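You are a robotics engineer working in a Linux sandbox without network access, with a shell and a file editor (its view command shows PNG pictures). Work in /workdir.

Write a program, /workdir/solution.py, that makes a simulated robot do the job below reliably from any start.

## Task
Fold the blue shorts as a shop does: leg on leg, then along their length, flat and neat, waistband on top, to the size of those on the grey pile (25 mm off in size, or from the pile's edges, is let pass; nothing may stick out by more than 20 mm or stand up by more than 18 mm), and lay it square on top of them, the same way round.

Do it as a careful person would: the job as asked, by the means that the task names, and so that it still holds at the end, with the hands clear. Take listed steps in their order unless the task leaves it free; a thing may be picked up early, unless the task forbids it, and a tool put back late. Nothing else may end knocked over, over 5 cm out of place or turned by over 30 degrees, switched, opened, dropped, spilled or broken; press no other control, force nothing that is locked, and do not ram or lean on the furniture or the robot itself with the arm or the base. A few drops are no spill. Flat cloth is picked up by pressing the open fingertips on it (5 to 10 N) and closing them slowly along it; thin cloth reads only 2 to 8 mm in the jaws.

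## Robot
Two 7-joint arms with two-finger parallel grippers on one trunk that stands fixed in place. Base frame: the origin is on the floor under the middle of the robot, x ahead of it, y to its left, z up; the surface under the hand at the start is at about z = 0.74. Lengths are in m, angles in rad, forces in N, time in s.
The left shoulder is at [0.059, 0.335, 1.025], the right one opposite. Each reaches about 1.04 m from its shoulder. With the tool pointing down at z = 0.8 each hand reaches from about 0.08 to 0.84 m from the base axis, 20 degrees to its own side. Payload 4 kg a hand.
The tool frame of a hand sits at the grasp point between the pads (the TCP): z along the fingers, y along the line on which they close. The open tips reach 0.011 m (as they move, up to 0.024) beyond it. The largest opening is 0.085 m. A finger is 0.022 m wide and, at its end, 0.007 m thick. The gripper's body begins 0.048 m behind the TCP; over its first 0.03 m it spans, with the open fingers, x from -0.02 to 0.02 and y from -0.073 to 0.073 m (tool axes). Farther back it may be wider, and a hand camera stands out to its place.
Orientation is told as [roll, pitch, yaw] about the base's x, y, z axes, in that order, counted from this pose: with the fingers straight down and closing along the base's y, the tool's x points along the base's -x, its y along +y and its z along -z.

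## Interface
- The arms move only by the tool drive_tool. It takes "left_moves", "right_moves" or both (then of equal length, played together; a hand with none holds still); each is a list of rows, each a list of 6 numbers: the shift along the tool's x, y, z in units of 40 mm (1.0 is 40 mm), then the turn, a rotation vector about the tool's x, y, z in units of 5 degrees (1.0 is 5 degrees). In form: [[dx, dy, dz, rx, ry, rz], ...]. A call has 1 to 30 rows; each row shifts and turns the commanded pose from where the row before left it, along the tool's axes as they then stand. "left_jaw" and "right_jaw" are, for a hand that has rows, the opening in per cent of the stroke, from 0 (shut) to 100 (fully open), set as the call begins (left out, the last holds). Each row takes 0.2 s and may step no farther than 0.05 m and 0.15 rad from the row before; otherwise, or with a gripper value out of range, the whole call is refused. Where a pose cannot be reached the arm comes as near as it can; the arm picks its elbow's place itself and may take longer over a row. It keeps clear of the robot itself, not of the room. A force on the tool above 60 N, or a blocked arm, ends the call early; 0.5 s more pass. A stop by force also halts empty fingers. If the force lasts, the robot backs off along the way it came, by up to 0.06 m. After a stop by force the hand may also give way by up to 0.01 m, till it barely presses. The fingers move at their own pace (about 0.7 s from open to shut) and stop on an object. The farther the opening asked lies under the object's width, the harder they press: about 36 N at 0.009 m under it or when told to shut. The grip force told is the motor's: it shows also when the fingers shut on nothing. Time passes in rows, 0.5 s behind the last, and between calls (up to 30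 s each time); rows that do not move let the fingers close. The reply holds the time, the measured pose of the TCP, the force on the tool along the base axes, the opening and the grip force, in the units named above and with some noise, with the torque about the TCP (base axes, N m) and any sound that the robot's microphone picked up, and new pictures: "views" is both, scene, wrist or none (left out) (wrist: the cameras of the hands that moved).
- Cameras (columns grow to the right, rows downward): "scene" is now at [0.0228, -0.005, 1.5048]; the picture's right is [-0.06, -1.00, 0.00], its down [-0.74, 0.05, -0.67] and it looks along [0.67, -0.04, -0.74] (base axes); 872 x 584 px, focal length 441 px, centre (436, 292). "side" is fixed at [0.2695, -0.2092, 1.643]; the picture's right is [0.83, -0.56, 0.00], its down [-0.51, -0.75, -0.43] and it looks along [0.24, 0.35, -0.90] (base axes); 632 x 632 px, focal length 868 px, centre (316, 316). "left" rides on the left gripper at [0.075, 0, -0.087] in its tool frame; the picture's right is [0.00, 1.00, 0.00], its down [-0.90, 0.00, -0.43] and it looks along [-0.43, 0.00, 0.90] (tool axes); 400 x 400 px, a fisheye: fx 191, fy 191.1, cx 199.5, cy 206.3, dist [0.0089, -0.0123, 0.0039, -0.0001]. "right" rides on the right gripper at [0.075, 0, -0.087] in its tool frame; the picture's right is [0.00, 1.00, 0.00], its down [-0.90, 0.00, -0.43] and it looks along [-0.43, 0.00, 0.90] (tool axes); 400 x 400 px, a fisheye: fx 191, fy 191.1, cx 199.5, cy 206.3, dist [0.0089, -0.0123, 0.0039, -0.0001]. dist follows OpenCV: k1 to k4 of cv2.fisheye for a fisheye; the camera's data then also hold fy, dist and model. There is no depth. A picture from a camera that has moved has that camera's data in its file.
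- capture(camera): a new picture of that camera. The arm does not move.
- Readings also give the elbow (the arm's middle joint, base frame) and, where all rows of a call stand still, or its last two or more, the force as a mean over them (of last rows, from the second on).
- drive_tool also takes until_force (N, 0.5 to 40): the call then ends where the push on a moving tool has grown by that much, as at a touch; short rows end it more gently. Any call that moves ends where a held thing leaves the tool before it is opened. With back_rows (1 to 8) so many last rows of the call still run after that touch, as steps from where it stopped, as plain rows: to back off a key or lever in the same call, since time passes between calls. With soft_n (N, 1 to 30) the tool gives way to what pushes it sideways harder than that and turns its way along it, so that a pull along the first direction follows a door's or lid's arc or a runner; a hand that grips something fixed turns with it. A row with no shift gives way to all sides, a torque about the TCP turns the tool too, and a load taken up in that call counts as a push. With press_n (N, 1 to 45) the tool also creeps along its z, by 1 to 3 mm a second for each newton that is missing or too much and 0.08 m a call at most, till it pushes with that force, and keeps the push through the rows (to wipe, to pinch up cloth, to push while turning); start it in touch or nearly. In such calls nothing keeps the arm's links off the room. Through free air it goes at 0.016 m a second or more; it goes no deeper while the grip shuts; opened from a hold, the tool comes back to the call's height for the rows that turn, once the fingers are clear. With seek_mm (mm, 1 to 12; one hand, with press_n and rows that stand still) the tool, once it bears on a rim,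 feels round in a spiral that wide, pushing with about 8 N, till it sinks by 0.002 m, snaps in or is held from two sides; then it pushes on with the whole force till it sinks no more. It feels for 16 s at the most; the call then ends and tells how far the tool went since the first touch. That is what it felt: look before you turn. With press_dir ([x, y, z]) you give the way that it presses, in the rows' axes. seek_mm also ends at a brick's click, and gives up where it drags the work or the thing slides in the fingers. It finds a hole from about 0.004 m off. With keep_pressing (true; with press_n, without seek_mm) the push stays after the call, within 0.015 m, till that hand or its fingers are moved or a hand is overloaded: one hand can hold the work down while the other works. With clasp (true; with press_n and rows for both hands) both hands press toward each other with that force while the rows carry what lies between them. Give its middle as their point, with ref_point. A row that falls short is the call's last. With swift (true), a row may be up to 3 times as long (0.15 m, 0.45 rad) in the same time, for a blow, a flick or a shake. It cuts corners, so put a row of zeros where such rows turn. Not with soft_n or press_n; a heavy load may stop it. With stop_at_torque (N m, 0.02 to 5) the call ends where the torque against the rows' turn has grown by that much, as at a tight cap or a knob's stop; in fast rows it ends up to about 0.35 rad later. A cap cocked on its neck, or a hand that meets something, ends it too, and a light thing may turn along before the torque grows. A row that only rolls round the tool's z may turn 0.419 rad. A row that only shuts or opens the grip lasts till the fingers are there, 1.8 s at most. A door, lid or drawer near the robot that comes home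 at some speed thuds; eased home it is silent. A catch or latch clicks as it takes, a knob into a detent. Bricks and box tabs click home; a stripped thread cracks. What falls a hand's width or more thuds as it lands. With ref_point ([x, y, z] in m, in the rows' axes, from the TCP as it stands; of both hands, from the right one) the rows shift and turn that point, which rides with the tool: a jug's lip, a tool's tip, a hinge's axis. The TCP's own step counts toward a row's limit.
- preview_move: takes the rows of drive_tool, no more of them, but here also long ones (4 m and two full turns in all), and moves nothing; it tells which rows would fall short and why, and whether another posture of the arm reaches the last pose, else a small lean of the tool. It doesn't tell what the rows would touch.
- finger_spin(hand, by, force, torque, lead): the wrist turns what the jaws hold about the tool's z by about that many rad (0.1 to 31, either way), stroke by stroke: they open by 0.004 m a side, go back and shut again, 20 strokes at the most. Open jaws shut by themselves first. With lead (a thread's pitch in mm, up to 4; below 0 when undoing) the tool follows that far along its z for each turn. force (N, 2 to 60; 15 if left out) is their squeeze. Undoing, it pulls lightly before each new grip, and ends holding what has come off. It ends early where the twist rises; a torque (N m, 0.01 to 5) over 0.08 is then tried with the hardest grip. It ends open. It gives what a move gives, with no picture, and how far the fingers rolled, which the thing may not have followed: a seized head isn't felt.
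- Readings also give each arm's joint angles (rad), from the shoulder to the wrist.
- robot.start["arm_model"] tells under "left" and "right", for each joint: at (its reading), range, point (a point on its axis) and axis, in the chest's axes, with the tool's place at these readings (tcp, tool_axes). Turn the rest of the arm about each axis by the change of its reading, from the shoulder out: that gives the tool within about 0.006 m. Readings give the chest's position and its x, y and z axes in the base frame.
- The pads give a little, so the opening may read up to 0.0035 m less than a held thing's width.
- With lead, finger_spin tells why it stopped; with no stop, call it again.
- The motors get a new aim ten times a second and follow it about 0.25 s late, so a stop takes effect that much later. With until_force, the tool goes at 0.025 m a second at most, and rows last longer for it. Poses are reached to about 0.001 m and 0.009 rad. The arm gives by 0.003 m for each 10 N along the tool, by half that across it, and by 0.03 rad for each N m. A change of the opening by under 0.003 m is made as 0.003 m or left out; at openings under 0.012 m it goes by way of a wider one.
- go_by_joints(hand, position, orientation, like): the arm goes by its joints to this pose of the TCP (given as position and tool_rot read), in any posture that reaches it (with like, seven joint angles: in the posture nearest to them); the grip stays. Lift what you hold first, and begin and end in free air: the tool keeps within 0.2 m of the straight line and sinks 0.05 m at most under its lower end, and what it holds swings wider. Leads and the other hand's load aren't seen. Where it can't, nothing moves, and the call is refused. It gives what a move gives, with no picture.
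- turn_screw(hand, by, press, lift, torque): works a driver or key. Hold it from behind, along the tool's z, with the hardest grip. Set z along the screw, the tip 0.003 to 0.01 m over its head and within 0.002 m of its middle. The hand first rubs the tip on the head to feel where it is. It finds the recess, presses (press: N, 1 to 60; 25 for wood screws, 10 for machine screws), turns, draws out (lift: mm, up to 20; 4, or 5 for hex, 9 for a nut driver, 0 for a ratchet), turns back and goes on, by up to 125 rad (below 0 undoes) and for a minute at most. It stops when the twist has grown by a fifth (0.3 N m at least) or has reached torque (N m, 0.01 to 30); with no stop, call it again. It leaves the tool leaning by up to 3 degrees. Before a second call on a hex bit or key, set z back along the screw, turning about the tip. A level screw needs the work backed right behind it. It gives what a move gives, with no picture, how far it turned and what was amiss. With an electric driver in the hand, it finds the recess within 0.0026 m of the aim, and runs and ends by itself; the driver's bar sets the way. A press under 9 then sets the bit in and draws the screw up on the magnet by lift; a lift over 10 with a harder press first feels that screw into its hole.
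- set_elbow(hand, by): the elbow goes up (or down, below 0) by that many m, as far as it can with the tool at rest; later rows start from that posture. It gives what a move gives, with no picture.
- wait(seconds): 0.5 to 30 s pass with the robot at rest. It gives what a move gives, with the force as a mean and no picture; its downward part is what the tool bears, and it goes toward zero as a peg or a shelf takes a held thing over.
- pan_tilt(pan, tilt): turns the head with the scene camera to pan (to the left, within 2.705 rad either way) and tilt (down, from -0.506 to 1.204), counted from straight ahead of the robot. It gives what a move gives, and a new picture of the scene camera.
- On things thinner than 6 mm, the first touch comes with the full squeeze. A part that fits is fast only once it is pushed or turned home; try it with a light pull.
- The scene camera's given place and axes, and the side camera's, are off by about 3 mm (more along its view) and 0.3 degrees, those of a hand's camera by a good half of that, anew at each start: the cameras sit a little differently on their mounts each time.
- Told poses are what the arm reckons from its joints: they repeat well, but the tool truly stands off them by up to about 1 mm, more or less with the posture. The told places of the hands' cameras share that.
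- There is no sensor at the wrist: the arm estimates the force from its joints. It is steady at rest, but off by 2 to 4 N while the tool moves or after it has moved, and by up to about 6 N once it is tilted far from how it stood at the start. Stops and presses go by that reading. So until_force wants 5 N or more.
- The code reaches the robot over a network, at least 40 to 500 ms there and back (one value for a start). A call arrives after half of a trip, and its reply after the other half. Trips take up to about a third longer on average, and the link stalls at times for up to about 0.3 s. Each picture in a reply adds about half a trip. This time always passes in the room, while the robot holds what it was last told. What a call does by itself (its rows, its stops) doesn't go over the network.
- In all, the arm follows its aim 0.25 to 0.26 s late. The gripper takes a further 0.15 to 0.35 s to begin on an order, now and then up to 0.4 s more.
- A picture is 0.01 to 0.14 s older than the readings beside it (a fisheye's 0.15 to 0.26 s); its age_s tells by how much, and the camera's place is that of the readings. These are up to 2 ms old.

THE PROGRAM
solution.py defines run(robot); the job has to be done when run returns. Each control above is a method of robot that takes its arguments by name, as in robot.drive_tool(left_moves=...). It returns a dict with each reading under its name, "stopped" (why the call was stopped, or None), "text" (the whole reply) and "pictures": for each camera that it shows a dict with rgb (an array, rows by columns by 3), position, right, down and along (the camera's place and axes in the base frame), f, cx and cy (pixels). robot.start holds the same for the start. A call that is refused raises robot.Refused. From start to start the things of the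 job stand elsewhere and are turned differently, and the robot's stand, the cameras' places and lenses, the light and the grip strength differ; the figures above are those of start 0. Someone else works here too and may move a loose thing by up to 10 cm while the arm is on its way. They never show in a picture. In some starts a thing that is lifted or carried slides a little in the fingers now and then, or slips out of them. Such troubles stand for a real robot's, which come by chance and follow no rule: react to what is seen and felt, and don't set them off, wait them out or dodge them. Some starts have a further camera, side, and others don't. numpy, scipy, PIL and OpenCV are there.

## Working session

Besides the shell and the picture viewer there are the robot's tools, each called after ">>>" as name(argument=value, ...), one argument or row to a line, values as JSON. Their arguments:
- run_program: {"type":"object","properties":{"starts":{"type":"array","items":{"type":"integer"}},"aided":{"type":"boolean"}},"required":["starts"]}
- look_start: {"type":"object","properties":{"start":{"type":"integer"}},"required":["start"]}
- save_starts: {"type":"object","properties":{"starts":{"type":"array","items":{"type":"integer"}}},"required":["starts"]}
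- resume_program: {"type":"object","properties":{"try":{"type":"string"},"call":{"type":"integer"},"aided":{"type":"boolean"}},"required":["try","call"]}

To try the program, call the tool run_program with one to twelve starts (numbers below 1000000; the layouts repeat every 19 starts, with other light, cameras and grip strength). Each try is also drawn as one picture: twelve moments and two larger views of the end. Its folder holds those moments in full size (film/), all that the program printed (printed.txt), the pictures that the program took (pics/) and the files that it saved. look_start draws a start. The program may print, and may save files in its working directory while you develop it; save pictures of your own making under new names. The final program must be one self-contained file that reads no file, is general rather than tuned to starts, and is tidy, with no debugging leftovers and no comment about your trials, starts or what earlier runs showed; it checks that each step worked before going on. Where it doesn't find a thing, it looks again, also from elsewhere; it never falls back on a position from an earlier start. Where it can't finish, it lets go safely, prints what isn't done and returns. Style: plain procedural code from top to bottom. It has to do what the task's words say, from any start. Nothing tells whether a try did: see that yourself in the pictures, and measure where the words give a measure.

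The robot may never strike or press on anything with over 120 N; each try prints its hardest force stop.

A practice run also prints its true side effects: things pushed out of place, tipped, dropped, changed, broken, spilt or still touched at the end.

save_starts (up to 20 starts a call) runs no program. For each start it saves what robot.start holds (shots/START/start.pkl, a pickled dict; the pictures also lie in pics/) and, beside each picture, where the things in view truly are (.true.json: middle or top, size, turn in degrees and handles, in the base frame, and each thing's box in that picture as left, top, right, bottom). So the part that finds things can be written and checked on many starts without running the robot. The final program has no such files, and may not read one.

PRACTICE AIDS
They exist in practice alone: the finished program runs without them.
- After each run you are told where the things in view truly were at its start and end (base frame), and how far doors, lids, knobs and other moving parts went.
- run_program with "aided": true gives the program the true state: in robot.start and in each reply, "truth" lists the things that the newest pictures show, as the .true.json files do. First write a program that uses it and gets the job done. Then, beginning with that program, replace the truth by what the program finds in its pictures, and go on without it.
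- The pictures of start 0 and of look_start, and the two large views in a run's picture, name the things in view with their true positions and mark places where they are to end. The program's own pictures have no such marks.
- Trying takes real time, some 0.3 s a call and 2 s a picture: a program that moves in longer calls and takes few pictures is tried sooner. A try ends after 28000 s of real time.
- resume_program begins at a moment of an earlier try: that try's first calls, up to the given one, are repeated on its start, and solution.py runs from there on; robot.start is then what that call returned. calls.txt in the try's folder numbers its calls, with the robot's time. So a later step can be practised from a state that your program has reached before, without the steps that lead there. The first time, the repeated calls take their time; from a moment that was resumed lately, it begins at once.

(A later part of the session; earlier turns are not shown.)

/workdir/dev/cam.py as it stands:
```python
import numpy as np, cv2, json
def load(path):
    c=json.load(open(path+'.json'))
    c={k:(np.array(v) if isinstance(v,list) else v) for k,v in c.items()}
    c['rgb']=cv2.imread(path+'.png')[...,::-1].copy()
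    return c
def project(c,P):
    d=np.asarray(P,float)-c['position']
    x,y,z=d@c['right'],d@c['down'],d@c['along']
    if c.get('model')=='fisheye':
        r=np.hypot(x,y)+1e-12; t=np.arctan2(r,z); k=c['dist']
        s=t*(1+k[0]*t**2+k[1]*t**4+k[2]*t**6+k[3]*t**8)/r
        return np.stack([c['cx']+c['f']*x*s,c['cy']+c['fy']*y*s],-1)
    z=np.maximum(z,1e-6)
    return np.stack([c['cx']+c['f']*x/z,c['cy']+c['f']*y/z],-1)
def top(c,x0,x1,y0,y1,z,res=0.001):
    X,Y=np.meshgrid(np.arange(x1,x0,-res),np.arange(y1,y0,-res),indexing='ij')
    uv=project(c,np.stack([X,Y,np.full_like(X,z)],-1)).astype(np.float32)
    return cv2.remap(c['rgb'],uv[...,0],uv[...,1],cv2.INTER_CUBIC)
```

```bash
cd /workdir/dev; cat p3.py; cat x4.py; cat mk.sh; cat lg.sh
```

```text
# ---------------------------------------------------------------- spreading the shorts out

def survey(robot):
    """Find the table and the pile, and share out the room between the pile and the table's left edge."""
    for h in HANDS:
        AIM[h] = measured(h, -SIDE[h] * (STATE[h + '_joint angles'][6] + 0.6))
        set_posture(robot, h)
    aside = note(robot.pan_tilt(pan=-0.6, tilt=0.85))['pictures']['scene']
    ahead = note(robot.pan_tilt(pan=0., tilt=0.85))['pictures']['scene']
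    ROOM.update(find_table(ahead, GRID[shorts_mask(ahead, TABLE_Z + 0.03)].mean(0)))
    for c in (ahead, aside):
        pile = find_pile(c)
        if pile is not None:
            ROOM['pile'] = pile
    if 'pile' not in ROOM:
        raise Lost('the grey pile was not found')
    ROOM['edge'] = turned(placed(FOLDED, ROOM['pile']), -ROOM['turn'])[:, 1].max()
    ROOM['waist'] = max(ROOM['near'] + 0.02, 0.385)
    ROOM['middle'] = min(max(ROOM['edge'] + 0.36, 0.09 + 0.8 * (ROOM['waist'] - 0.385)), max(ROOM['left'] - 0.32, (ROOM['edge'] + ROOM['left']) / 2))
    ROOM['lane'] = max(ROOM['near'] + 0.18, 0.48)
    say('SETUP', V, ROOM)


def draw_out(robot, mask):
    """Hang the shorts by one point and draw them out: what trails last is a corner. End with a far-apart pair in the hands."""
    P = GRID[mask]
    near = P[np.linalg.norm(P - SHOULDER['left'][:2], axis=1) < 0.92]
    if len(near) < len(P) / 2:
        corner = extreme(P, ROOM['turn'] + 2.2)
        pinch_corners(robot, {'right': (corner, outward(P, corner), outward(P, corner))}, 0.045, 0.024)
        move(robot, {'right': [hand_pose('right', tip('right') + [0, 0, 0.3], AIM['right'][5])]})
        raise Lost('the shorts lie too far to the right')
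    STATE['draws'] = STATE.get('draws', -1) + 1
    corner = near[np.argmax(np.linalg.norm(near - P.mean(0) + 0.03 * heading(ROOM['turn'] + np.pi + 2.4 * STATE['draws']), axis=1))]
    out = outward(P, corner)
    trail = ROOM['turn'] - np.pi / 2
    end = on_table(ROOM['lane'], min(max(ROOM['edge'] + 0.06, -0.3) + 0.7, ROOM['left'] - 0.06))
    for i in range(4):
        pinch_corners(robot, {'left': (corner, out, out + np.pi / 2)}, 0.045, 0.018 if i else 0.024)
        hang_and_lay(robot, {'left': end}, trail, 0.68, 0.7, {'left': angle(end - SHOULDER['left'][:2]) - 0.3}, 0.2)
        P = GRID[shorts_mask(head_view(robot))]
        corner = extreme(P, trail)
        out = outward(P, corner)
        length = np.linalg.norm(corner - tip('left')[:2])
        say('tip', corner, length)
        if length > (0.55, 0.48, 0.45, 0)[i]:
            break
        move(robot, {'left': [hand_pose('left', [*(end + 0.17 * heading(trail)), TABLE_Z + 0.06], AIM['left'][5])]}, speed=0.4)
        let_go(robot, ['left'])
    pinch_corners(robot, {'right': (corner, out, out + np.pi / 2)}, 0.045, 0.018)


def take_far_tip(robot, mask):
    """The shorts lie as a triangle: its far tip and the end farther from it are the two hems."""
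    P = GRID[mask]
    far = extreme(P, ROOM['turn'])
    ends = {h: extreme(P, ROOM['turn'] + SIDE[h] * 2.0) for h in HANDS}
    ends[min(HANDS, key=lambda h: np.linalg.norm(far - ends[h]))] = far
    pinch_corners(robot, {h: (p, outward(P, p), outward(P, p)) for h, p in ends.items()}, 0.045, 0.018)


def lay_wide(robot):
    """Stretch what the hands hold and lay it out toward the robot."""
    d = tip('left') - tip('right')
    span = min(np.linalg.norm(d), 0.53)
    turn = wrap(ROOM['turn'] + np.pi / 2 - angle(d))
    ends = {h: on_table(max(ROOM['near'] + 0.03, 0.37), min(ROOM['middle'], 0.38) + SIDE[h] * span / 2) for h in HANDS}
    hang_and_lay(robot, ends, ROOM['turn'], 0.43, 0.53, {h: AIM[h][5] + turn for h in HANDS}, 0.025, widest=0.565)
    let_go(robot, HANDS)


def lay_flat(robot, mask, pose, swing):
    """Take the waistband by its ends and lay the shorts flat, with the waistband toward the robot."""
    facing = np.sign(np.cos(pose[2] - ROOM['turn']))
    out = {h: pose[2] + facing * SIDE[h] * 0.75 * np.pi for h in HANDS}
    corners = {h: corner_near(mask, placed(SEAM[0] * [1, facing * SIDE[h]], pose), out[h]) for h in HANDS}
    pinch_corners(robot, {h: (corners[h], out[h], out[h]) for h in HANDS}, 0.04, 0.012)
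    turn = wrap(2 * (ROOM['turn'] - pose[2])) / 2
    yaws = {h: AIM[h][5] + turn - (facing < 0) * SIDE[h] * np.pi / 2 for h in HANDS}
    span = min(0.3, np.linalg.norm(tip('left') - tip('right')) - 0.015)
    ends = {h: on_table(ROOM['waist'] + 0.024, min(ROOM['middle'], 0.33) + SIDE[h] * span / 2) for h in HANDS}
    hang_and_lay(robot, ends, ROOM['turn'], 0.43, 0.55, yaws, 0.02, widest=0.31, swing=swing)
    let_go(robot, HANDS, brush={h: ROOM['turn'] + SIDE[h] * 2.1 for h in HANDS} if V['brush'] else None)


def leg_is_flat(mask, pose, side):
    """Whether this leg lies at full width, with no corner tucked under."""
    P = local(GRID[mask], pose) * [1, side]
    P = P[P[:, 1] > 0]
    if not len(P):
        return False
    outer, inner = extreme(P, 0.85), extreme(P, -0.7)
    say('leg', side, outer, inner, filled(P, outer), filled(P, inner))
    return filled(P, outer) < 0.375 and filled(P, inner) < 0.43 and outer[1] - inner[1] > 0.215 and min(outer[0], inner[0]) > 0.4


def lies_flat(mask, pose):
    return area(mask) > 0.195 and all(leg_is_flat(mask, pose, side) for side in (1, -1))


def spread(robot):
    """Work the shorts from a heap to lying flat."""
    triangles, lays = 0, 0
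    for _ in range(16):
        if STATE['t'] > V['limit']: raise Done()
        mask = look(robot)
        if not mask.any():
            raise Lost('the shorts are not in view')
        pose, contrast = max((fit(mask, HIPS, ROOM['turn'] + a, 35, 0.02) for a in (0, np.pi)), key=lambda f: f[1].mean())
        hips = contrast.mean() > (0.7 if area(mask) > 0.165 else 0.78) and area(mask) > 0.12
        say('STATE', triangles, lays, area(mask), pose, contrast.mean())
        if hips and lays and np.cos(pose[2] - ROOM['turn']) > 0.96 and lies_flat(mask, pose):
            return
        try:
            if hips and lays < 4:
                triangles, lays = 0, lays + 1
                lay_flat(robot, mask, pose, swing=lays != 3)
            elif triangles and area(mask) > 0.085:
                triangles, lays = triangles - 1, 0
                take_far_tip(robot, mask)
                lay_wide(robot)
            else:
                triangles, lays = 0, 0
                draw_out(robot, mask)
                lay_wide(robot)
                triangles = 2
        except Lost as why:
            say('LOST', str(why))
            put_down(robot)
    raise Lost('the shorts do not lie flat')


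# ---------------------------------------------------------------- folding

def fold_legs(robot):
    """Lay the left leg on the right: the left hand carries the hem's corner, the right hand the waistband's.
    Only the very corners are pinched, so that the seam between them is taut and cannot flop over."""
    mask = look(robot)
    pose, _ = fit(mask, HIPS, ROOM['turn'], 20, 0.02)
    if not lies_flat(mask, pose):
        raise Spoiled('the shorts do not lie flat')
    out, corner = {'left': 0.9, 'right': 0.75 * np.pi}, {'left': SEAM[-1], 'right': SEAM[0]}
    at = {(h, s): corner_near(mask, placed(corner[h] * [1, s], pose), pose[2] + s * out[h]) for h in HANDS for s in (1, -1)}
    pinch_corners(robot, {h: (at[h, 1], pose[2] + out[h], pose[2] + out[h]) for h in HANDS}, 0.026, 0.005)
    start, yaw = {h: tip(h) for h in HANDS}, {h: AIM[h][5] for h in HANDS}
    waist = local(at['right', -1], pose) + V.get('we', [0.005, 0.008])
    hem = min(local(at['left', -1], pose)[1], V.get('he', -0.312))
    seam = np.linalg.norm(start['left'] - start['right']) - V.get('slack', 0.002)
    ends = {'right': placed(waist, pose), 'left': placed([waist[0] + np.sqrt(seam ** 2 - (hem - waist[1]) ** 2), hem], pose)}
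    lean = AIM['right'][3:5].copy()

    def arc(h, s):
        radius = (ends[h] - start[h][:2]) / 2
        z = start[h][2] + (floor(ends[h]) + 0.018 - start[h][2]) * s ** 0.3 + 0.75 * np.linalg.norm(radius) * np.sin(np.pi * s)
        return ([*(start[h][:2] + radius * (1 - np.cos(np.pi * s))), z], yaw[h] - 2 * (yaw[h] - pose[2]) * s,
                (h == 'right') * (lean * (1 - s) + 0.6 * s * heading(pose[2] + np.pi / 2)))

    move(robot, path(HANDS, arc, np.linspace(0.06, 1, 14)), speed=[0.15] + [0.24] * 11 + [0.15, 0.1])
    let_go(robot, HANDS, 0.022)


def fold_length(robot):
    """Lay the waistband over the legs, as far as makes the pile's length."""
    mask = look(robot)
    pose, contrast = fit(mask, HALF, ROOM['turn'], 20)
    P = local(GRID[mask], pose)
    say('HALF', pose, contrast.mean(), area(mask), bounds(P))
    leg_is_flat(mask, pose, -1)
    if contrast.mean() < 0.7 or not 0.095 < area(mask) < 0.13:
        raise Spoiled('the legs do not lie on each other')
    right, left = bounds(P[P[:, 0] < 0.04])[:, 1]
    lanes = {'left': left - 0.018, 'right': min(left - 0.144, right + 0.035)}
    tilt = {h: SIDE[h] * 0.55 for h in HANDS}
    depth = grip_edge(robot, pose, 0., lanes, tilt, 0.005, 0.065)
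    waist = np.mean([local(tip(h)[:2], pose)[0] - depth[h] for h in HANDS])

    def carried(h, x, z, y=0.):
        return edge_pose(h, [*placed([waist + x, lanes[h] + y], pose), TABLE_Z + z], pose[2], -0.3, tilt[h])

    # Where the far end is out of reach, a higher lift first draws the legs nearer.
    drawn = 0.
    while drawn < 0.15 and any(carried(h, V.get('X', 0.515) + 0.02 - drawn - depth[h], 0.022) is None for h in HANDS):
        drawn += 0.01
    say('drawn', drawn)
    ways = {}
    for h in HANDS:
        spine, radius = V.get('X', 0.515) / 2 - drawn, V.get('X', 0.515) / 2 - depth[h]
        angles = np.linspace(np.arccos(min((spine - depth[h] - 0.09) / radius, 0.6)), np.pi, 10)
        ways[h] = [carried(h, depth[h] + 0.03, 0.06 + 1.6 * drawn, -min(drawn, 0.06))]
        ways[h] += [carried(h, spine - radius * np.cos(a), 0.022 + 0.62 * radius * np.sin(a)) for a in angles]
    move(robot, ways, speed=[0.15] + [0.2] * 9 + [0.1], views='both')
    let_go(robot, HANDS, 0.035, brush={h: pose[2] for h in HANDS})


# ---------------------------------------------------------------- onto the pile

def notch_in(mask, pose):
    """Where a finger fits deepest into the notch between the hems and the waistband's side."""
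    free = GRID[cv2.distanceTransform((~mask).astype(np.uint8), cv2.DIST_L2, 5) * CELL > 0.013]
    P = local(free, pose)
    near = (abs(P[:, 0] - 0.075) < 0.06) & (abs(P[:, 1] + 0.08) < 0.06)
    if not near.any():
        raise Lost('the notch is not in view')
    return extreme(free[near], pose[2] + NOTCH)


def pull_square(robot, lying, spine):
    """The shorts lie short of the pile: draw them on by the notch, while the left hand follows through the poses `spine`."""
    mask = shorts_mask(hand_views(robot, {'right': placed([0.03, -0.04], lying)})['right'], PILE_Z + 0.006)
    inward, tilt = lying[2] + NOTCH, {'right': 0.2}
    at = notch_in(mask, lying)
    say('notch', at, local(at, lying))
    edge = {'right': np.array([*(at + 0.009 * heading(inward)), PILE_Z])}
    while tilt['right'] < 0.9 and edge_pose('right', edge['right'], inward, 0.45, tilt['right'], give=0.) is None:
        tilt['right'] += 0.1
    width = V.get('nw', 0.055)
    hover(robot, sweep_poses(edge, inward, tilt, 0.01, width, width), width)
    sweep_shut(robot, edge, inward, tilt, 0.01, width)
    start, shift = tip('right')[:2], ROOM['pile'][:2] - lying[:2] - V.get('taut', 0.006) * heading(inward)
    way = [edge_pose('right', [*(start + shift * s), PILE_Z + 0.012], inward, V.get('nroll', 0.7), tilt['right']) for s in np.linspace(0, 1, len(spine))]
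    together = next((i for i, q in enumerate(spine) if q is None or i > V.get('upto', 99)), len(spine))
    move(robot, {'left': spine[:together], 'right': way[:together]}, speed=0.08, views='both')
    let_go(robot, ['left'], 0.03, brush={'left': lying[2] + np.pi})
    if way[together:]:
        move(robot, {'right': way[together:]}, speed=0.08)
    let_go(robot, ['right'], 0.035, brush={'right': inward + np.pi})


def lay_on_pile(robot):
    """Lift the folded shorts by their fold, and lay them on the pile as they hang from it."""
    mask = look(robot)
    if not 0.05 < area(mask) < 0.1:
        raise Spoiled('the shorts are not folded')
    pictures = hand_views(robot, {'left': GRID[mask].mean(0), 'right': ROOM['pile'][:2]})
    pile = find_pile(pictures['right'])
    pile = ROOM['pile'] = ROOM['pile'] if pile is None else pile
    mask = shorts_mask(pictures['left'], TABLE_Z + 0.012)
    pose, contrast = fit(mask, FOLDED, ROOM['turn'], 25)
    low, high = bounds(local(GRID[mask], pose))
    pose[:2] = placed((low + high) / 2, pose)
    P, spine = local(GRID[mask], pose), (low[0] - high[0]) / 2
    say('FOLDED', pose, contrast.mean(), area(mask), high - low, pile)
    if contrast.mean() < 0.55:
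        raise Spoiled('the shorts are not folded neatly')
    right, left = bounds(P[P[:, 0] < spine + 0.035])[:, 1]
    lanes, tilt = {'left': left - 0.04, 'right': right + 0.038}, {'left': 0.6, 'right': -0.15}
    depth = grip_edge(robot, pose, spine, lanes, tilt, 0.012, 0.06)
    start, top = {h: tip(h) for h in HANDS}, PILE_Z + 0.27

    def short_by(offset):
        return np.array([*placed(offset * heading(NOTCH), pile), pile[2]])

    def laying(h, s, offset):
        x = first + (spine + depth[h] - first) * s
        z = PILE_Z + 0.012 + (top - PILE_Z - 0.012) * (1 - s) ** 1.35
        return edge_pose(h, [*placed([x, lanes[h]], short_by(offset)), z], pile[2], 0.9 * s, tilt[h])

    def rising(h, s):
        return edge_pose(h, [*(start[h][:2] + 0.1 * s ** 1.5 * heading(pose[2])), TABLE_Z + (top - TABLE_Z) * s], pose[2], 0.45 * (1 - s), tilt[h])

    def carrying(h, s):
        a, b = start[h][:2] + 0.1 * heading(pose[2]), placed([first, lanes[h]], short_by(offset))
        return edge_pose(h, [*(a + (b - a) * s), top], pose[2] + wrap(pile[2] - pose[2]) * s, 0., tilt[h])

    # Where the left hand cannot get beyond the pile, the shorts are laid short of it first.
    for offset, first in [(0, 0.19), (0, 0.175), (0, 0.16)][:3 * (not V.get('force', 0))] + [(d, 0.17) for d in np.arange(V.get('force', 0) or 0.07, 0.5, 0.01)]:
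        if all(laying(h, s, offset) is not None for h in HANDS for s in (0, 0.5, 1)):
            break
    say('GOAL', offset, first)
    steps = np.linspace(0.1, 1, 10)
    move(robot, {h: [rising(h, s) for s in steps] for h in HANDS}, speed=[0.1] + [0.2] * 9)
    move(robot, {h: [carrying(h, s) for s in steps] for h in HANDS}, speed=[0.15] + [0.24] * 8 + [0.12], hold=2, views='scene')
    move(robot, {h: [laying(h, s, offset) for s in steps] for h in HANDS}, speed=[0.18] * 9 + [0.1])
    if offset:
        let_go(robot, ['right'], 0.03, brush={'right': pile[2] + np.pi})
        pull_square(robot, short_by(offset), [laying('left', 1, d) for d in np.linspace(offset, 0, 13)])
    else:
        let_go(robot, HANDS, 0.03, brush={h: pile[2] + np.pi for h in HANDS})


def inspect(robot):
    """Check the size, the place and the outline of the shorts on the pile."""
    park(robot)
    head_view(robot)
    mask = shorts_mask(hand_views(robot, {'right': ROOM['pile'][:2]})['right'], PILE_Z + 0.012)
    pose, contrast = fit(mask, FOLDED, ROOM['pile'][2], 25)
    off = bounds(local(GRID[mask], ROOM['pile'])) - bounds(FOLDED)
    say('RESULT', local(pose[:2], ROOM['pile']), pose[2] - ROOM['pile'][2], contrast.mean(), area(mask), off)
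    park(robot)


def do_job(robot):
    steps = [spread, fold_legs, fold_length, lay_on_pile, inspect]
    step = mishaps = 0
    while step < len(steps) and mishaps < 8:
        try:
            steps[step](robot)
            step += 1
        except (Lost, robot.Refused) as why:
            say('LOST', steps[step].__name__, repr(why))
            put_down(robot)
            mishaps += 1
            if isinstance(why, Spoiled) or mishaps % 3 == 0:
                step = 0


def run(robot):
    note(robot.start)
    i = [0, 4, 7, 8, 18, 6, 16, 11, 3, 10, 9, 13, 1, 5, 12, 14, 15, 17, 2].index(start_number() % 19)
    V.update(limit=280, brush=i % 2, brush2=i % 3 != 2, e=0.012, force=0)
    try:
        survey(robot)
        do_job(robot)
    except (Done, Lost) as e:
        say('END', repr(e))

def resumed(robot, room):
    note(robot.start)
    for h in HANDS:
        AIM[h] = measured(h, 0.)
    ROOM.update(room)
    import json
    Q = json.load(open('/workdir/dev/queue.json'))
    V.update(Q.pop(0))
    json.dump(Q, open('/workdir/dev/queue.json', 'w'))
    say('V', V)



ROOM16 = {'turn': 0., 'near': 0.318, 'left': 0.446, 'pile': np.array([0.62746138, -0.52941916, -0.19046069]), 'edge': -0.35, 'waist': 0.385, 'middle': 0.09, 'lane': 0.498}


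def run(robot):
    resumed(robot, ROOM16)
    try:
        for step in V['steps']:
            globals()[step](robot)
    except Lost as e:
        say('END', repr(e))
        head_view(robot)
#!/bin/bash
# mk.sh EXTRA...: solution.py from the parts, and extra files after them
cd /workdir; cat dev/dbg.py dev/p1.py dev/p2.py dev/p3.py > solution.py
for f in "$@"; do echo >> solution.py; cat dev/$f >> solution.py; done
python3 -c "import ast;ast.parse(open('/workdir/solution.py').read())"
#!/bin/bash
# lg.sh RUN_START: the log's tags with the truth before them
for d in "$@"; do echo "== $d"; f=$(ls -d /workdir/runs/${d/_/_start}* | head -1)/log.txt; [[ $d == *_* ]] && f=/workdir/runs/${d/_/_start}/log.txt
python3 - $f <<'PY'
import sys,re,os
T=None
for l in open(sys.argv[1]):
    l=l.rstrip().replace('np.float64','')
    l=re.sub(r'(\d\.\d{3})\d+',r'\1',l)
    if 'TRUTH' in l: T=l; continue
    if re.search(r'HALF|FOLDED|RESULT',l) and T: print('     T', re.sub(r'\] \[\[.*','',T.split('TRUTH')[1]).replace(', ',' ').replace('0.','.'))
    if re.search(os.environ.get('TAGS',r'\] V |STATE|tip|HALF|edge|FOLDED|GOAL|RESULT|LOST|END|notch|NO |!|force stop|slipped|Error'),l) and 'SETUP' not in l: print(l[:190])
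    elif re.search(r'press_n=6.*(left_ja|right_j)=0 ',l): print('     grip', re.findall(r'\], (0\.0\d*), \[',l))
PY
done
```

```bash
cd /workdir; cat dev/pick.py; cat dev/stage.py; ls runs | tail -30; nproc; free -g; cat runs/023_start16/calls.txt | tail -30
```

```text
"""pick.py RUN_START:CALL:CAM[:top] ...: chosen pictures side by side; call -1 is the last"""
import sys, os, numpy as np, cv2
sys.path.insert(0, '/workdir/dev')
from stage import *
px = int(os.environ.get('PX', 400)); half = float(os.environ.get('HALF', 0.28)); ims = []
for a in sys.argv[1:]:
    r, n, cam, *mode = a.split(':'); d = glob.glob('runs/%s*' % r)[0] if '_' not in r else 'runs/' + r.replace('_', '_start')
    L, ev = events(d); cam = {'l': 'left', 'r': 'right', 's': 'scene'}[cam]
    ks = [k for k in sorted(ev) if os.path.exists('%s/pics/%03d_%s.png' % (d, ev[k], cam))]
    n = int(n); k = ks[n] if n < 0 else max(k for k in ks if k <= n)
    c = load('%s/pics/%03d_%s' % (d, ev[k], cam))
    if mode:
        t = top(c, 0.1, 1.2, -1.1, 0.9, 0.745, 0.01).astype(float)
        m = ((t[..., 2] - t[..., 0]) / (t[..., 2] + t[..., 0] + 12) > 0.13) & (t[..., 2] > t[..., 1])
        ii, jj = np.nonzero(m); x, y = 1.2 - 0.01 * np.mean(np.percentile(ii, [2, 98])), 0.9 - 0.01 * np.mean(np.percentile(jj, [2, 98]))
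        im = cv2.resize(top(c, x - half, x + half, y - half, y + half, float(os.environ.get('Z', 0.748)), 2 * half / px), (px, px))
    else:
        im = c['rgb']; g = im.astype(float); m = ((g[..., 2] - g[..., 0]) / (g[..., 2] + g[..., 0] + 12) > 0.13) & (g[..., 2] > g[..., 1])
        m = cv2.morphologyEx(m.astype(np.uint8), cv2.MORPH_OPEN, np.ones((5, 5)))
        ii, jj = np.nonzero(m)
        if len(ii):
            (i0, i1), (j0, j1) = np.percentile(ii, [0.3, 99.7]), np.percentile(jj, [0.3, 99.7]); k2 = int(min(max(i1 - i0, j1 - j0) / 2 + 14, 200))
            i, j = int(np.clip((i0 + i1) / 2, k2, im.shape[0] - k2)), int(np.clip((j0 + j1) / 2, k2, im.shape[1] - k2)); im = im[i - k2:i + k2, j - k2:j + k2]
        im = cv2.resize(im, (px, px), interpolation=cv2.INTER_CUBIC)
    m = im[..., 2].astype(int) - im[..., 0] > 20; g = 165. / np.median(im[..., 2][m]) if m.any() else 1
    im = np.ascontiguousarray(np.clip(im * g, 0, 255).astype(np.uint8))
    cv2.putText(im, '%s #%d %s' % (r, k, cam[0]), (4, 16), 0, 0.5, (255, 0, 0), 1); ims.append(im)
cv2.imwrite(os.environ.get('OUT', 'dev/v.png'), tile(ims, int(os.environ.get('COLS', 4)))[..., ::-1])
"""stage.py RUN TAG [cam] [offset] [starts]: montage of the picture taken at each log line holding TAG"""
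import sys, glob, re, os, numpy as np, cv2
sys.path.insert(0, '/workdir/dev')
from cam import *
def events(d):
    groups = sorted({int(os.path.basename(f).split('_')[0]) for f in glob.glob(d + '/pics/*.png') if re.match(r'\d+_', os.path.basename(f))})
    L = open(d + '/log.txt').read().split('\n')
    if any('PIC' in l for l in L):
        calls = [int(l[1:].split('|')[0]) for l in L if ' PIC' in l]
        return L, dict(zip(calls, groups[len(groups) - len(calls):]))
    calls = sorted({int(l[1:].split('|')[0]) for l in L if 'views=' in l or 'TRUTH' in l})
    return L, dict(zip(calls[::-1], groups[::-1]))
def tile(ims, cols):
    while len(ims) % cols: ims.append(np.zeros_like(ims[0]))
    return np.vstack([np.hstack(ims[i:i + cols]) for i in range(0, len(ims), cols)])
if __name__ == '__main__':
    run, tag = sys.argv[1:3]
    cam = sys.argv[3] if len(sys.argv) > 3 else 'scene'
    off = int(sys.argv[4]) if len(sys.argv) > 4 else 0
    dirs = ['runs/%s_start%s' % (run, s) for s in sys.argv[5].split(',')] if len(sys.argv) > 5 else sorted(glob.glob('runs/%s_start*' % run), key=lambda d: int(d.split('start')[1]))
    half = float(os.environ.get('HALF', 0.37)); px = int(os.environ.get('PX', 440)); ims = []
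    for d in dirs:
        if not os.path.exists(d + '/log.txt'): continue
        L, ev = events(d)
        for l in L:
            if re.search(tag, l):
                n = int(l[1:].split('|')[0])
                cs = [k for k in sorted(ev) if os.path.exists('%s/pics/%03d_%s.png' % (d, ev[k], cam))]
                before = [k for k in cs if k <= n]
                i = len(before) - 1 + off
                if not 0 <= i < len(cs): continue
                c = load('%s/pics/%03d_%s' % (d, ev[cs[i]], cam))
                if os.environ.get('RAW'):
                    im = cv2.resize(c['rgb'], (px, px * c['rgb'].shape[0] // c['rgb'].shape[1]), interpolation=cv2.INTER_CUBIC)
                else:
                    t = top(c, 0.1, 1.2, -1.1, 0.9, 0.745, 0.01).astype(float)
                    m = ((t[..., 2] - t[..., 0]) / (t[..., 2] + t[..., 0] + 12) > 0.13) & (t[..., 2] > t[..., 1])
                    ii, jj = np.nonzero(m)
                    x, y = (1.2 - 0.01 * np.median(ii), 0.9 - 0.01 * np.median(jj)) if len(ii) else (0.6, 0)
                    im = cv2.resize(top(c, x - half, x + half, y - half, y + half, float(os.environ.get('Z', 0.745)), 2 * half / px), (px, px))
                    im = np.clip(im.astype(float) * float(os.environ.get('GAIN', 1.25)), 0, 255).astype(np.uint8)
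                im = np.ascontiguousarray(im)
                cv2.putText(im, '%s #%d' % (d.split('start')[1], cs[i]), (4, 18), 0, 0.6, (255, 0, 0), 2)
                ims.append(im)
    cv2.imwrite(os.environ.get('OUT', 'dev/v.png'), tile(ims, int(os.environ.get('COLS', 4)))[..., ::-1])
016_start0
017_start1
017_start10
017_start11
017_start12
017_start13
017_start14
017_start15
017_start16
017_start17
017_start3
017_start8
017_start9
018_start0
018_start10
018_start11
018_start13
018_start16
018_start18
018_start3
018_start4
018_start6
018_start7
018_start8
018_start9
019_start16
020_start16
021_start16
022_start16
023_start16
2
               total        used        free      shared  buff/cache   available
Mem:               3           0           3           0           0           3
Swap:              0           0           0
61 141.2 s drive_tool
62 146.8 s drive_tool
63 150.2 s drive_tool
64 151.4 s drive_tool
65 156.4 s drive_tool
66 157.8 s drive_tool
67 158.8 s drive_tool
68 162.2 s drive_tool
69 162.3 s capture
70 166.9 s drive_tool
71 168.3 s drive_tool
72 169.3 s drive_tool
73 171.3 s drive_tool
74 176.8 s drive_tool
75 178.2 s drive_tool
76 179.3 s drive_tool
77 182.5 s drive_tool
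78 182.6 s capture
79 185.5 s drive_tool
80 186.9 s drive_tool
81 187.9 s drive_tool
82 189.1 s drive_tool
83 190.9 s drive_tool
84 192.6 s drive_tool
85 193.8 s drive_tool
86 199.8 s drive_tool
87 202.2 s drive_tool
88 203.9 s drive_tool
89 207.4 s drive_tool
90 207.5 s capture
```

View /workdir/dev/v.png

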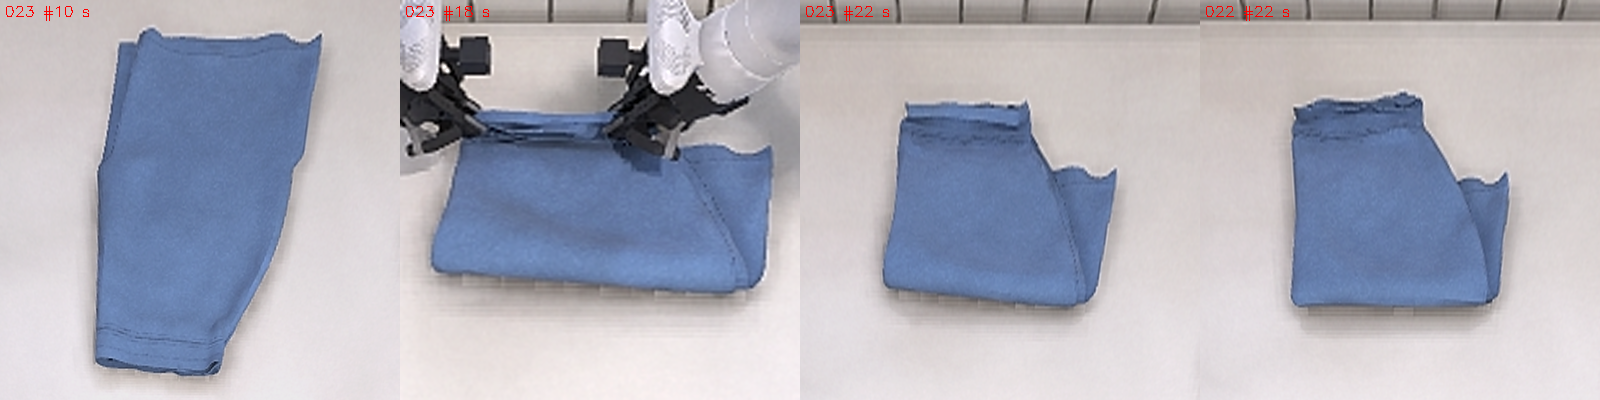

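```bash
cd /workdir; dev/lg.sh 022_16 023_16; TAGS='leg|STATE|LOST|END' dev/lg.sh 018_0 018_4 018_6 018_7 018_8 018_9 018_10 018_11 018_13 018_16 018_18 | cut -c1-150 | head -150
```

```text
== 022_16
[0|162.2|   9] V {'steps': ['fold_legs', 'fold_length', 'lay_on_pile', 'inspect']}
     T  .768 .47 [[.86 -.213 .755] [.836 -.16 .741] [.399 -.08 .748] [.392 -.08 .764]] [.41 .08 .748
[10|183.0| 143] HALF [0.413, 0.079, 0.029] 0.848 0.114 [[-0.022, -0.304], [0.453, 0.006]]
     grip ['0.007', '0.006']
[17|194.1| 210] edge 0.0 {'left': (-0.011), 'right': (-0.027)} {'left': (-0.009), 'right': (-0.151)}
     T  .775 .3 [[.837 -.198 .755] [.816 -.148 .741] [.926 -.069 .768] [.958 -.064 .746]] [.914 .085 .761
[23|210.7| 331] FOLDED [0.813, -0.049, -0.003] 0.786 0.072 [0.29, 0.298]
     grip ['0.012', '0.009']
[30|223.0| 435] edge -0.145 {'left': (-0.147), 'right': (-0.150)} {'left': (0.108), 'right': (-0.098)}
[30|223.0| 435] GOAL 0.1 0.17
[36|243.8| 680] notch [0.679, -0.539] [0.69, -0.63] [0.084, -0.07]
     grip ['0.006']
     T  .812 .27 [[.637 -.654 .774] [.639 -.6 .773] [.73 -.594 .803] [.757 -.58 .777]] [.769 -.432 .795
[51|270.1| 868] RESULT [-0.029, -0.002] -0.099 0.674 0.066 [[-0.033, 0.031], [-0.023, 0.004]]
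== 023_16
[0|162.2|   4] V {'steps': ['fold_legs', 'fold_length', 'look']}
     T  .768 .48 [[.854 -.226 .753] [.836 -.162 .741] [.399 -.079 .748] [.394 -.08 .764]] [.411 .08 .749
[10|182.5|  83] HALF [0.401, 0.085, -0.017] 0.703 0.116 [[-0.005, -0.302], [0.47, 0.0]]
     grip ['0.007', '0.006']
[17|193.8| 144] edge 0.0 {'left': (0.003), 'right': (-0.008)} {'left': (-0.016), 'right': (-0.143)}
== 018_0
[5| 18.1|  23] STATE 0 0 0.046 [0.636, -0.053, 2.382] 0.397
[44|110.8|1159] STATE 2 0 0.155 [0.782, 0.079, 3.057] 0.926
[55|134.8|1353] STATE 0 1 0.204 [0.372, 0.104, -0.129] 0.888
[55|134.8|1353] leg 1 [0.427, 0.272] [0.44, 0.028] 0.389 0.352
[67|162.9|1579] STATE 0 2 0.182 [0.359, 0.11, -0.126] 0.736
[78|192.9|1781] STATE 0 3 0.183 [0.374, 0.064, 0.265] 0.714
[89|221.3|1988] STATE 0 4 0.181 [0.36, 0.085, 0.094] 0.657
[109|269.1|2310] STATE 2 0 0.127 [0.648, -0.021, 2.836] 0.735
[118|292.9|2480] END Done()
== 018_4
[5| 18.2|  23] STATE 0 0 0.045 [0.338, -0.094, 0.772] 0.413
[34| 93.8| 950] STATE 2 0 0.123 [0.688, 0.151, 3.304] 0.45
[47|123.7|1227] STATE 1 0 0.164 [0.773, 0.082, 3.123] 0.998
[58|149.8|1462] STATE 0 1 0.217 [0.399, 0.081, -0.049] 0.996
[58|149.8|1462] leg 1 [0.459, 0.291] [0.462, 0.055] 0.38 0.183
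[70|180.1|1634] STATE 0 2 0.216 [0.397, 0.081, -0.037] 0.994
[70|180.1|1634] leg 1 [0.455, 0.298] [0.439, 0.057] 0.292 0.249
[70|180.1|1634] leg -1 [0.458, 0.302] [0.468, 0.068] 0.283 0.301
[71|180.1|1635] leg 1 [0.455, 0.298] [0.441, 0.057] 0.289 0.246
[71|180.1|1635] leg -1 [0.458, 0.302] [0.467, 0.068] 0.282 0.309
     T  .787 .46 [[.827 -.231 .76] [.834 -.223 .744] [.373 -.103 .754] [.401 -.098 .787]] [.378 .047 .763
[80|203.4|1810] leg -1 [0.449, 0.322] [0.447, 0.061] 0.182 0.339
     grip ['0.011', '0.007']
     T  .792 .32 [[.804 -.238 .76] [.816 -.217 .745] [.947 -.083 .769] [.971 -.092 .754]] [.95 .073 .761
     grip ['0.009', '0.004']
[100|246.9|2129] LOST lay_on_pile Lost('the fingers did not catch all layers')
     T  .792 .31 [[.82 -.232 .76] [.831 -.21 .745] [.948 -.081 .769] [.972 -.09 .754]] [.947 .075 .76
     grip ['0.009', '0.004']
[112|269.9|2281] LOST lay_on_pile Lost('the fingers did not catch all layers')
     T  .792 .31 [[.833 -.231 .76] [.845 -.209 .745] [.958 -.077 .769] [.982 -.086 .752]] [.952 .079 .76
     grip ['0.008', '0.006']
     T  .817 .32 [[.418 -.628 .792] [.441 -.609 .78] [.533 -.474 .8] [.561 -.483 .774]] [.533 -.317 .788
== 018_6
[5| 18.4|  22] STATE 0 0 0.048 [0.283, -0.218, -0.616] 0.401
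[56|136.4|1501] STATE 2 0 0.131 [0.393, 0.094, 0.099] 0.486
[68|165.7|1682] STATE 1 0 0.168 [0.781, 0.079, 3.158] 0.993
[79|192.1|1894] STATE 0 1 0.227 [0.4, 0.063, 0.015] 0.996
[79|192.1|1894] leg 1 [0.48, 0.294] [0.467, 0.048] 0.279 0.358
[79|192.1|1894] leg -1 [0.48, 0.306] [0.471, 0.062] 0.282 0.282
[80|192.1|1896] leg 1 [0.48, 0.294] [0.468, 0.049] 0.277 0.357
[80|192.1|1896] leg -1 [0.481, 0.306] [0.472, 0.062] 0.278 0.283
     T  .779 .45 [[.859 -.239 .745] [.846 -.207 .759] [.42 -.124 .768] [.412 -.096 .748]] [.403 .045 .762
[89|213.4|2036] leg -1 [0.448, 0.285] [0.438, 0.056] 0.289 0.341
     grip ['0.008', '0.004']
[96|226.7|2126] LOST fold_length Lost('the fingers did not catch all layers')
     T  .779 .45 [[.859 -.238 .746] [.844 -.205 .759] [.416 -.128 .757] [.414 -.09 .749]] [.415 .054 .754
[100|233.8|2172] leg -1 [0.452, 0.287] [0.444, 0.058] 0.299 0.346
     grip ['0.009', '0.005']
     T  .787 .31 [[.839 -.231 .746] [.827 -.2 .758] [.989 -.1 .774] [.881 .018 .759]] [.98 .085 .772
     grip ['0.012', '0.008']
     T  .814 .32 [[.569 -.671 .774] [.551 -.658 .794] [.671 -.512 .76] [.653 -.481 .786]] [.613 -.339 .782
== 018_7
[5| 18.6|  25] STATE 0 0 0.048 [0.388, -0.118, -0.348] 0.396
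[55|132.8|1325] STATE 2 0 0.098 [0.374, 0.206, 0.232] 0.506
[68|162.6|1590] STATE 1 0 0.119 [0.6, -0.035, 2.825] 0.58
[80|187.8|1826] STATE 0 0 0.081 [0.546, 0.108, 3.433] 0.533
[110|264.5|2363] STATE 2 0 0.175 [0.785, 0.126, 3.237] 0.997
[119|287.7|2520] END Done()
== 018_8
[5| 19.9|  27] STATE 0 0 0.047 [0.474, 0.26, -0.419] 0.336
[34| 97.3| 922] STATE 2 0 0.158 [0.762, 0.178, 3.251] 0.958
[45|124.5|1212] STATE 0 1 0.204 [0.37, 0.144, -0.161] 0.915
[45|124.5|1212] leg 1 [0.427, 0.265] [0.457, 0.056] 0.486 0.352
[56|153.8|1457] STATE 0 2 0.212 [0.369, 0.15, -0.117] 0.901
[56|153.8|1457] leg 1 [0.453, 0.297] [0.459, 0.058] 0.305 0.342
[56|153.8|1457] leg -1 [0.433, 0.296] [0.451, 0.063] 0.294 0.282
[57|153.8|1460] leg 1 [0.453, 0.297] [0.458, 0.058] 0.305 0.348
[57|153.8|1460] leg -1 [0.432, 0.296] [0.451, 0.063] 0.297 0.28
     T  .776 .49 [[.829 -.264 .761] [.765 -.264 .749] [.445 .022 .759] [.431 -.041 .75]] [.546 .087 .763
[66|183.3|1607] leg -1 [0.49, 0.277] [0.47, 0.036] 0.268 0.277
     grip ['0.004', '0.006']
[73|198.8|1760] LOST fold_length Lost('the fingers did not catch all layers')
     T  .775 .48 [[.83 -.262 .762] [.765 -.264 .749] [.459 .02 .758] [.442 -.042 .752]] [.548 .087 .761
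[77|206.5|1813] leg -1 [0.439, 0.3] [0.453, 0.059] 0.27 0.289
     grip ['0.004', '0.004']
[84|221.3|1896] LOST fold_length Lost('the fingers did not catch all layers')
     T  .782 .48 [[.83 -.262 .762] [.765 -.264 .749] [.462 .021 .759] [.447 -.038 .757]] [.553 .087 .761
[88|231.2|1959] leg -1 [0.438, 0.3] [0.452, 0.059] 0.277 0.283
[88|231.2|1959] LOST fold_length Spoiled('the legs do not lie on each other')
[92|235.7|1966] STATE 0 0 0.11 [0.846, -0.187, 3.122] 0.555
[114|303.2|2507] LOST stopped in row 5 (right hand): the held thing left the tool; the commanded pose is now the measured one
[118|313.7|2572] END Done()
== 018_9
[5| 20.2|  25] STATE 0 0 0.048 [0.531, 0.036, 0.552] 0.365
[45|115.7|1127] STATE 2 0 0.171 [0.784, 0.346, 3.134] 0.954
[57|145.3|1304] STATE 0 1 0.208 [0.4, 0.333, -0.035] 0.995
[57|145.3|1304] leg 1 [0.441, 0.278] [0.463, 0.076] 0.265 0.302
[68|170.0|1507] STATE 0 2 0.214 [0.382, 0.33, 0.021] 0.986
[68|170.0|1507] leg 1 [0.456, 0.28] [0.473, 0.072] 0.254 0.353
[79|195.6|1645] STATE 0 3 0.21 [0.376, 0.337, -0.011] 0.982
[79|195.6|1645] leg 1 [0.45, 0.284] [0.469, 0.068] 0.297 0.307
[79|195.6|1645] leg -1 [0.448, 0.274] [0.458, 0.073] 0.24 0.302
[91|225.7|1863] STATE 0 4 0.218 [0.376, 0.34, -0.027] 0.976
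[91|225.7|1863] leg 1 [0.442, 0.285] [0.468, 0.06] 0.275 0.327
[91|225.7|1863] leg -1 [0.484, 0.272] [0.468, 0.044] 0.289 0.282
[92|225.7|1865] leg 1 [0.441, 0.285] [0.468, 0.061] 0.281 0.325
[92|225.7|1865] leg -1 [0.484, 0.272] [0.468, 0.044] 0.285 0.281
     T  .784 .46 [[.791 .055 .753] [.761 .066 .773] [.356 .156 .78] [.34 .147 .748]] [.324 .306 .744
[101|250.4|2004] leg -1 [0.431, 0.289] [0.459, 0.058] 0.284 0.264
     grip ['0.006', '0.007']
     T  .787 .31 [[.768 .066 .75] [.745 .066 .772] [.934 .224 .741] [.903 .226 .771]] [.884 .381 .764
     grip ['0.011', '0.006']
     T  .817 .31 [[.607 -.324 .784] [.584 -.328 .807] [.745 -.15 .749] [.71 -.148 .802]] [.689 .002 .798
== 018_10
[5| 19.4|  26] STATE 0 0 0.052 [0.554, -0.265, -0.381] 0.403
[34| 83.3| 846] STATE 2 0 0.113 [0.685, 0.322, 3.846] 0.713
[46|107.8|1135] STATE 1 0 0.17 [0.885, 0.309, 3.744] 0.685
[58|136.7|1393] STATE 0 0 0.133 [0.756, 0.245, 3.411] 0.783
[69|162.0|1572] STATE 0 1 0.122 [0.835, 0.177, 3.61] 0.561
[88|206.8|1907] STATE 2 0 0.176 [0.951, 0.126, 3.106] 0.995
[99|233.7|2088] STATE 0 1 0.214 [0.472, 0.142, -0.016] 0.884
[99|233.7|2088] leg 1 [0.464, 0.284] [0.463, 0.047] 0.243 0.3
[99|233.7|2088] leg -1 [0.478, 0.268] [0.465, 0.042] 0.295 0.286
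[100|233.7|2089] leg 1 [0.465, 0.285] [0.463, 0.047] 0.233 0.301
[100|233.7|2089] leg -1 [0.478, 0.268] [0.465, 0.042] 0.294 0.287
[101|238.7|2095] LOST fold_legs Lost('out of reach')
[105|244.9|2103] leg 1 [0.465, 0.285] [0.463, 0.047] 0.233 0.302
[105|244.9|2103] leg -1 [0.478, 0.268] [0.465, 0.042] 0.294 0.288
[109|254.8|2151] LOST fold_legs Lost('out of reach')
[114|263.8|2192] leg 1 [0.492, 0.265] [0.462, 0.022] 0.268 0.321
[114|263.8|2192] leg -1 [0.445, 0.295] [0.455, 0.07] 0.285 0.294
[118|271.8|2225] LOST fold_legs Lost('out of reach')
[122|278.6|2260] STATE 0 0 0.215 [0.474, 0.117, 0.112] 0.877
[131|298.6|2398] END Done()
== 018_11
[5| 17.4|  23] STATE 0 0 0.048 [0.442, -0.233, -0.335] 0.395
[34| 81.7| 768] STATE 2 0 0.095 [0.728, 0.032, 2.972] 0.501
[46|107.3|1128] STATE 1 0 0.112 [0.656, 0.029, 3.588] 0.469
[58|130.7|1340] STATE 0 0 0.081 [0.597, 0.133, 3.489] 0.467
[77|168.9|1680] STATE 2 0 0.089 [0.603, -0.039, 2.653] 0.648
[84|186.8|1877] LOST stopped in row 4 (right hand): the held thing left the tool; the commanded pose is now the measured one
[90|199.3|1939] STATE 1 0 0.075 [1.067, 0.155, 3.763] 0.446
[109|239.2|2283] STATE 2 0 0.129 [0.666, -0.048, 2.582] 0.798
[120|265.5|2462] STATE 0 1 0.194 [0.416, 0.104, 0.024] 0.806
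[129|287.6|2611] END Done()
== 018_13
[5| 19.0|  24] STATE 0 0 0.048 [0.562, 0.148, 0.609] 0.373
[35| 88.7| 777] STATE 2 0 0.175 [0.785, 0.401, 3.148] 0.71
[46|114.1|1060] STATE 0 1 0.191 [0.355, 0.354, -0.16] 0.799
[58|142.3|1268] STATE 0 2 0.191 [0.371, 0.35, -0.108] 0.805
[69|168.7|1500] STATE 0 3 0.192 [0.375, 0.338, 0.024] 0.807
[80|193.6|1640] STATE 0 4 0.18 [0.39, 0.326, 0.113] 0.82
[100|241.5|2002] STATE 2 0 0.162 [0.767, 0.404, 3.108] 0.94
[112|273.7|2196] STATE 0 1 0.186 [0.387, 0.339, -0.107] 0.86
[121|295.7|2359] END Done()
== 018_16
[5| 19.2|  24] STATE 0 0 0.051 [0.47, -0.186, 0.863] 0.428
[34| 85.1| 814] STATE 2 0 0.099 [0.587, 0.076, 3.309] 0.486
[46|108.0|1119] STATE 1 0 0.154 [0.705, 0.028, 3.058] 0.498
```

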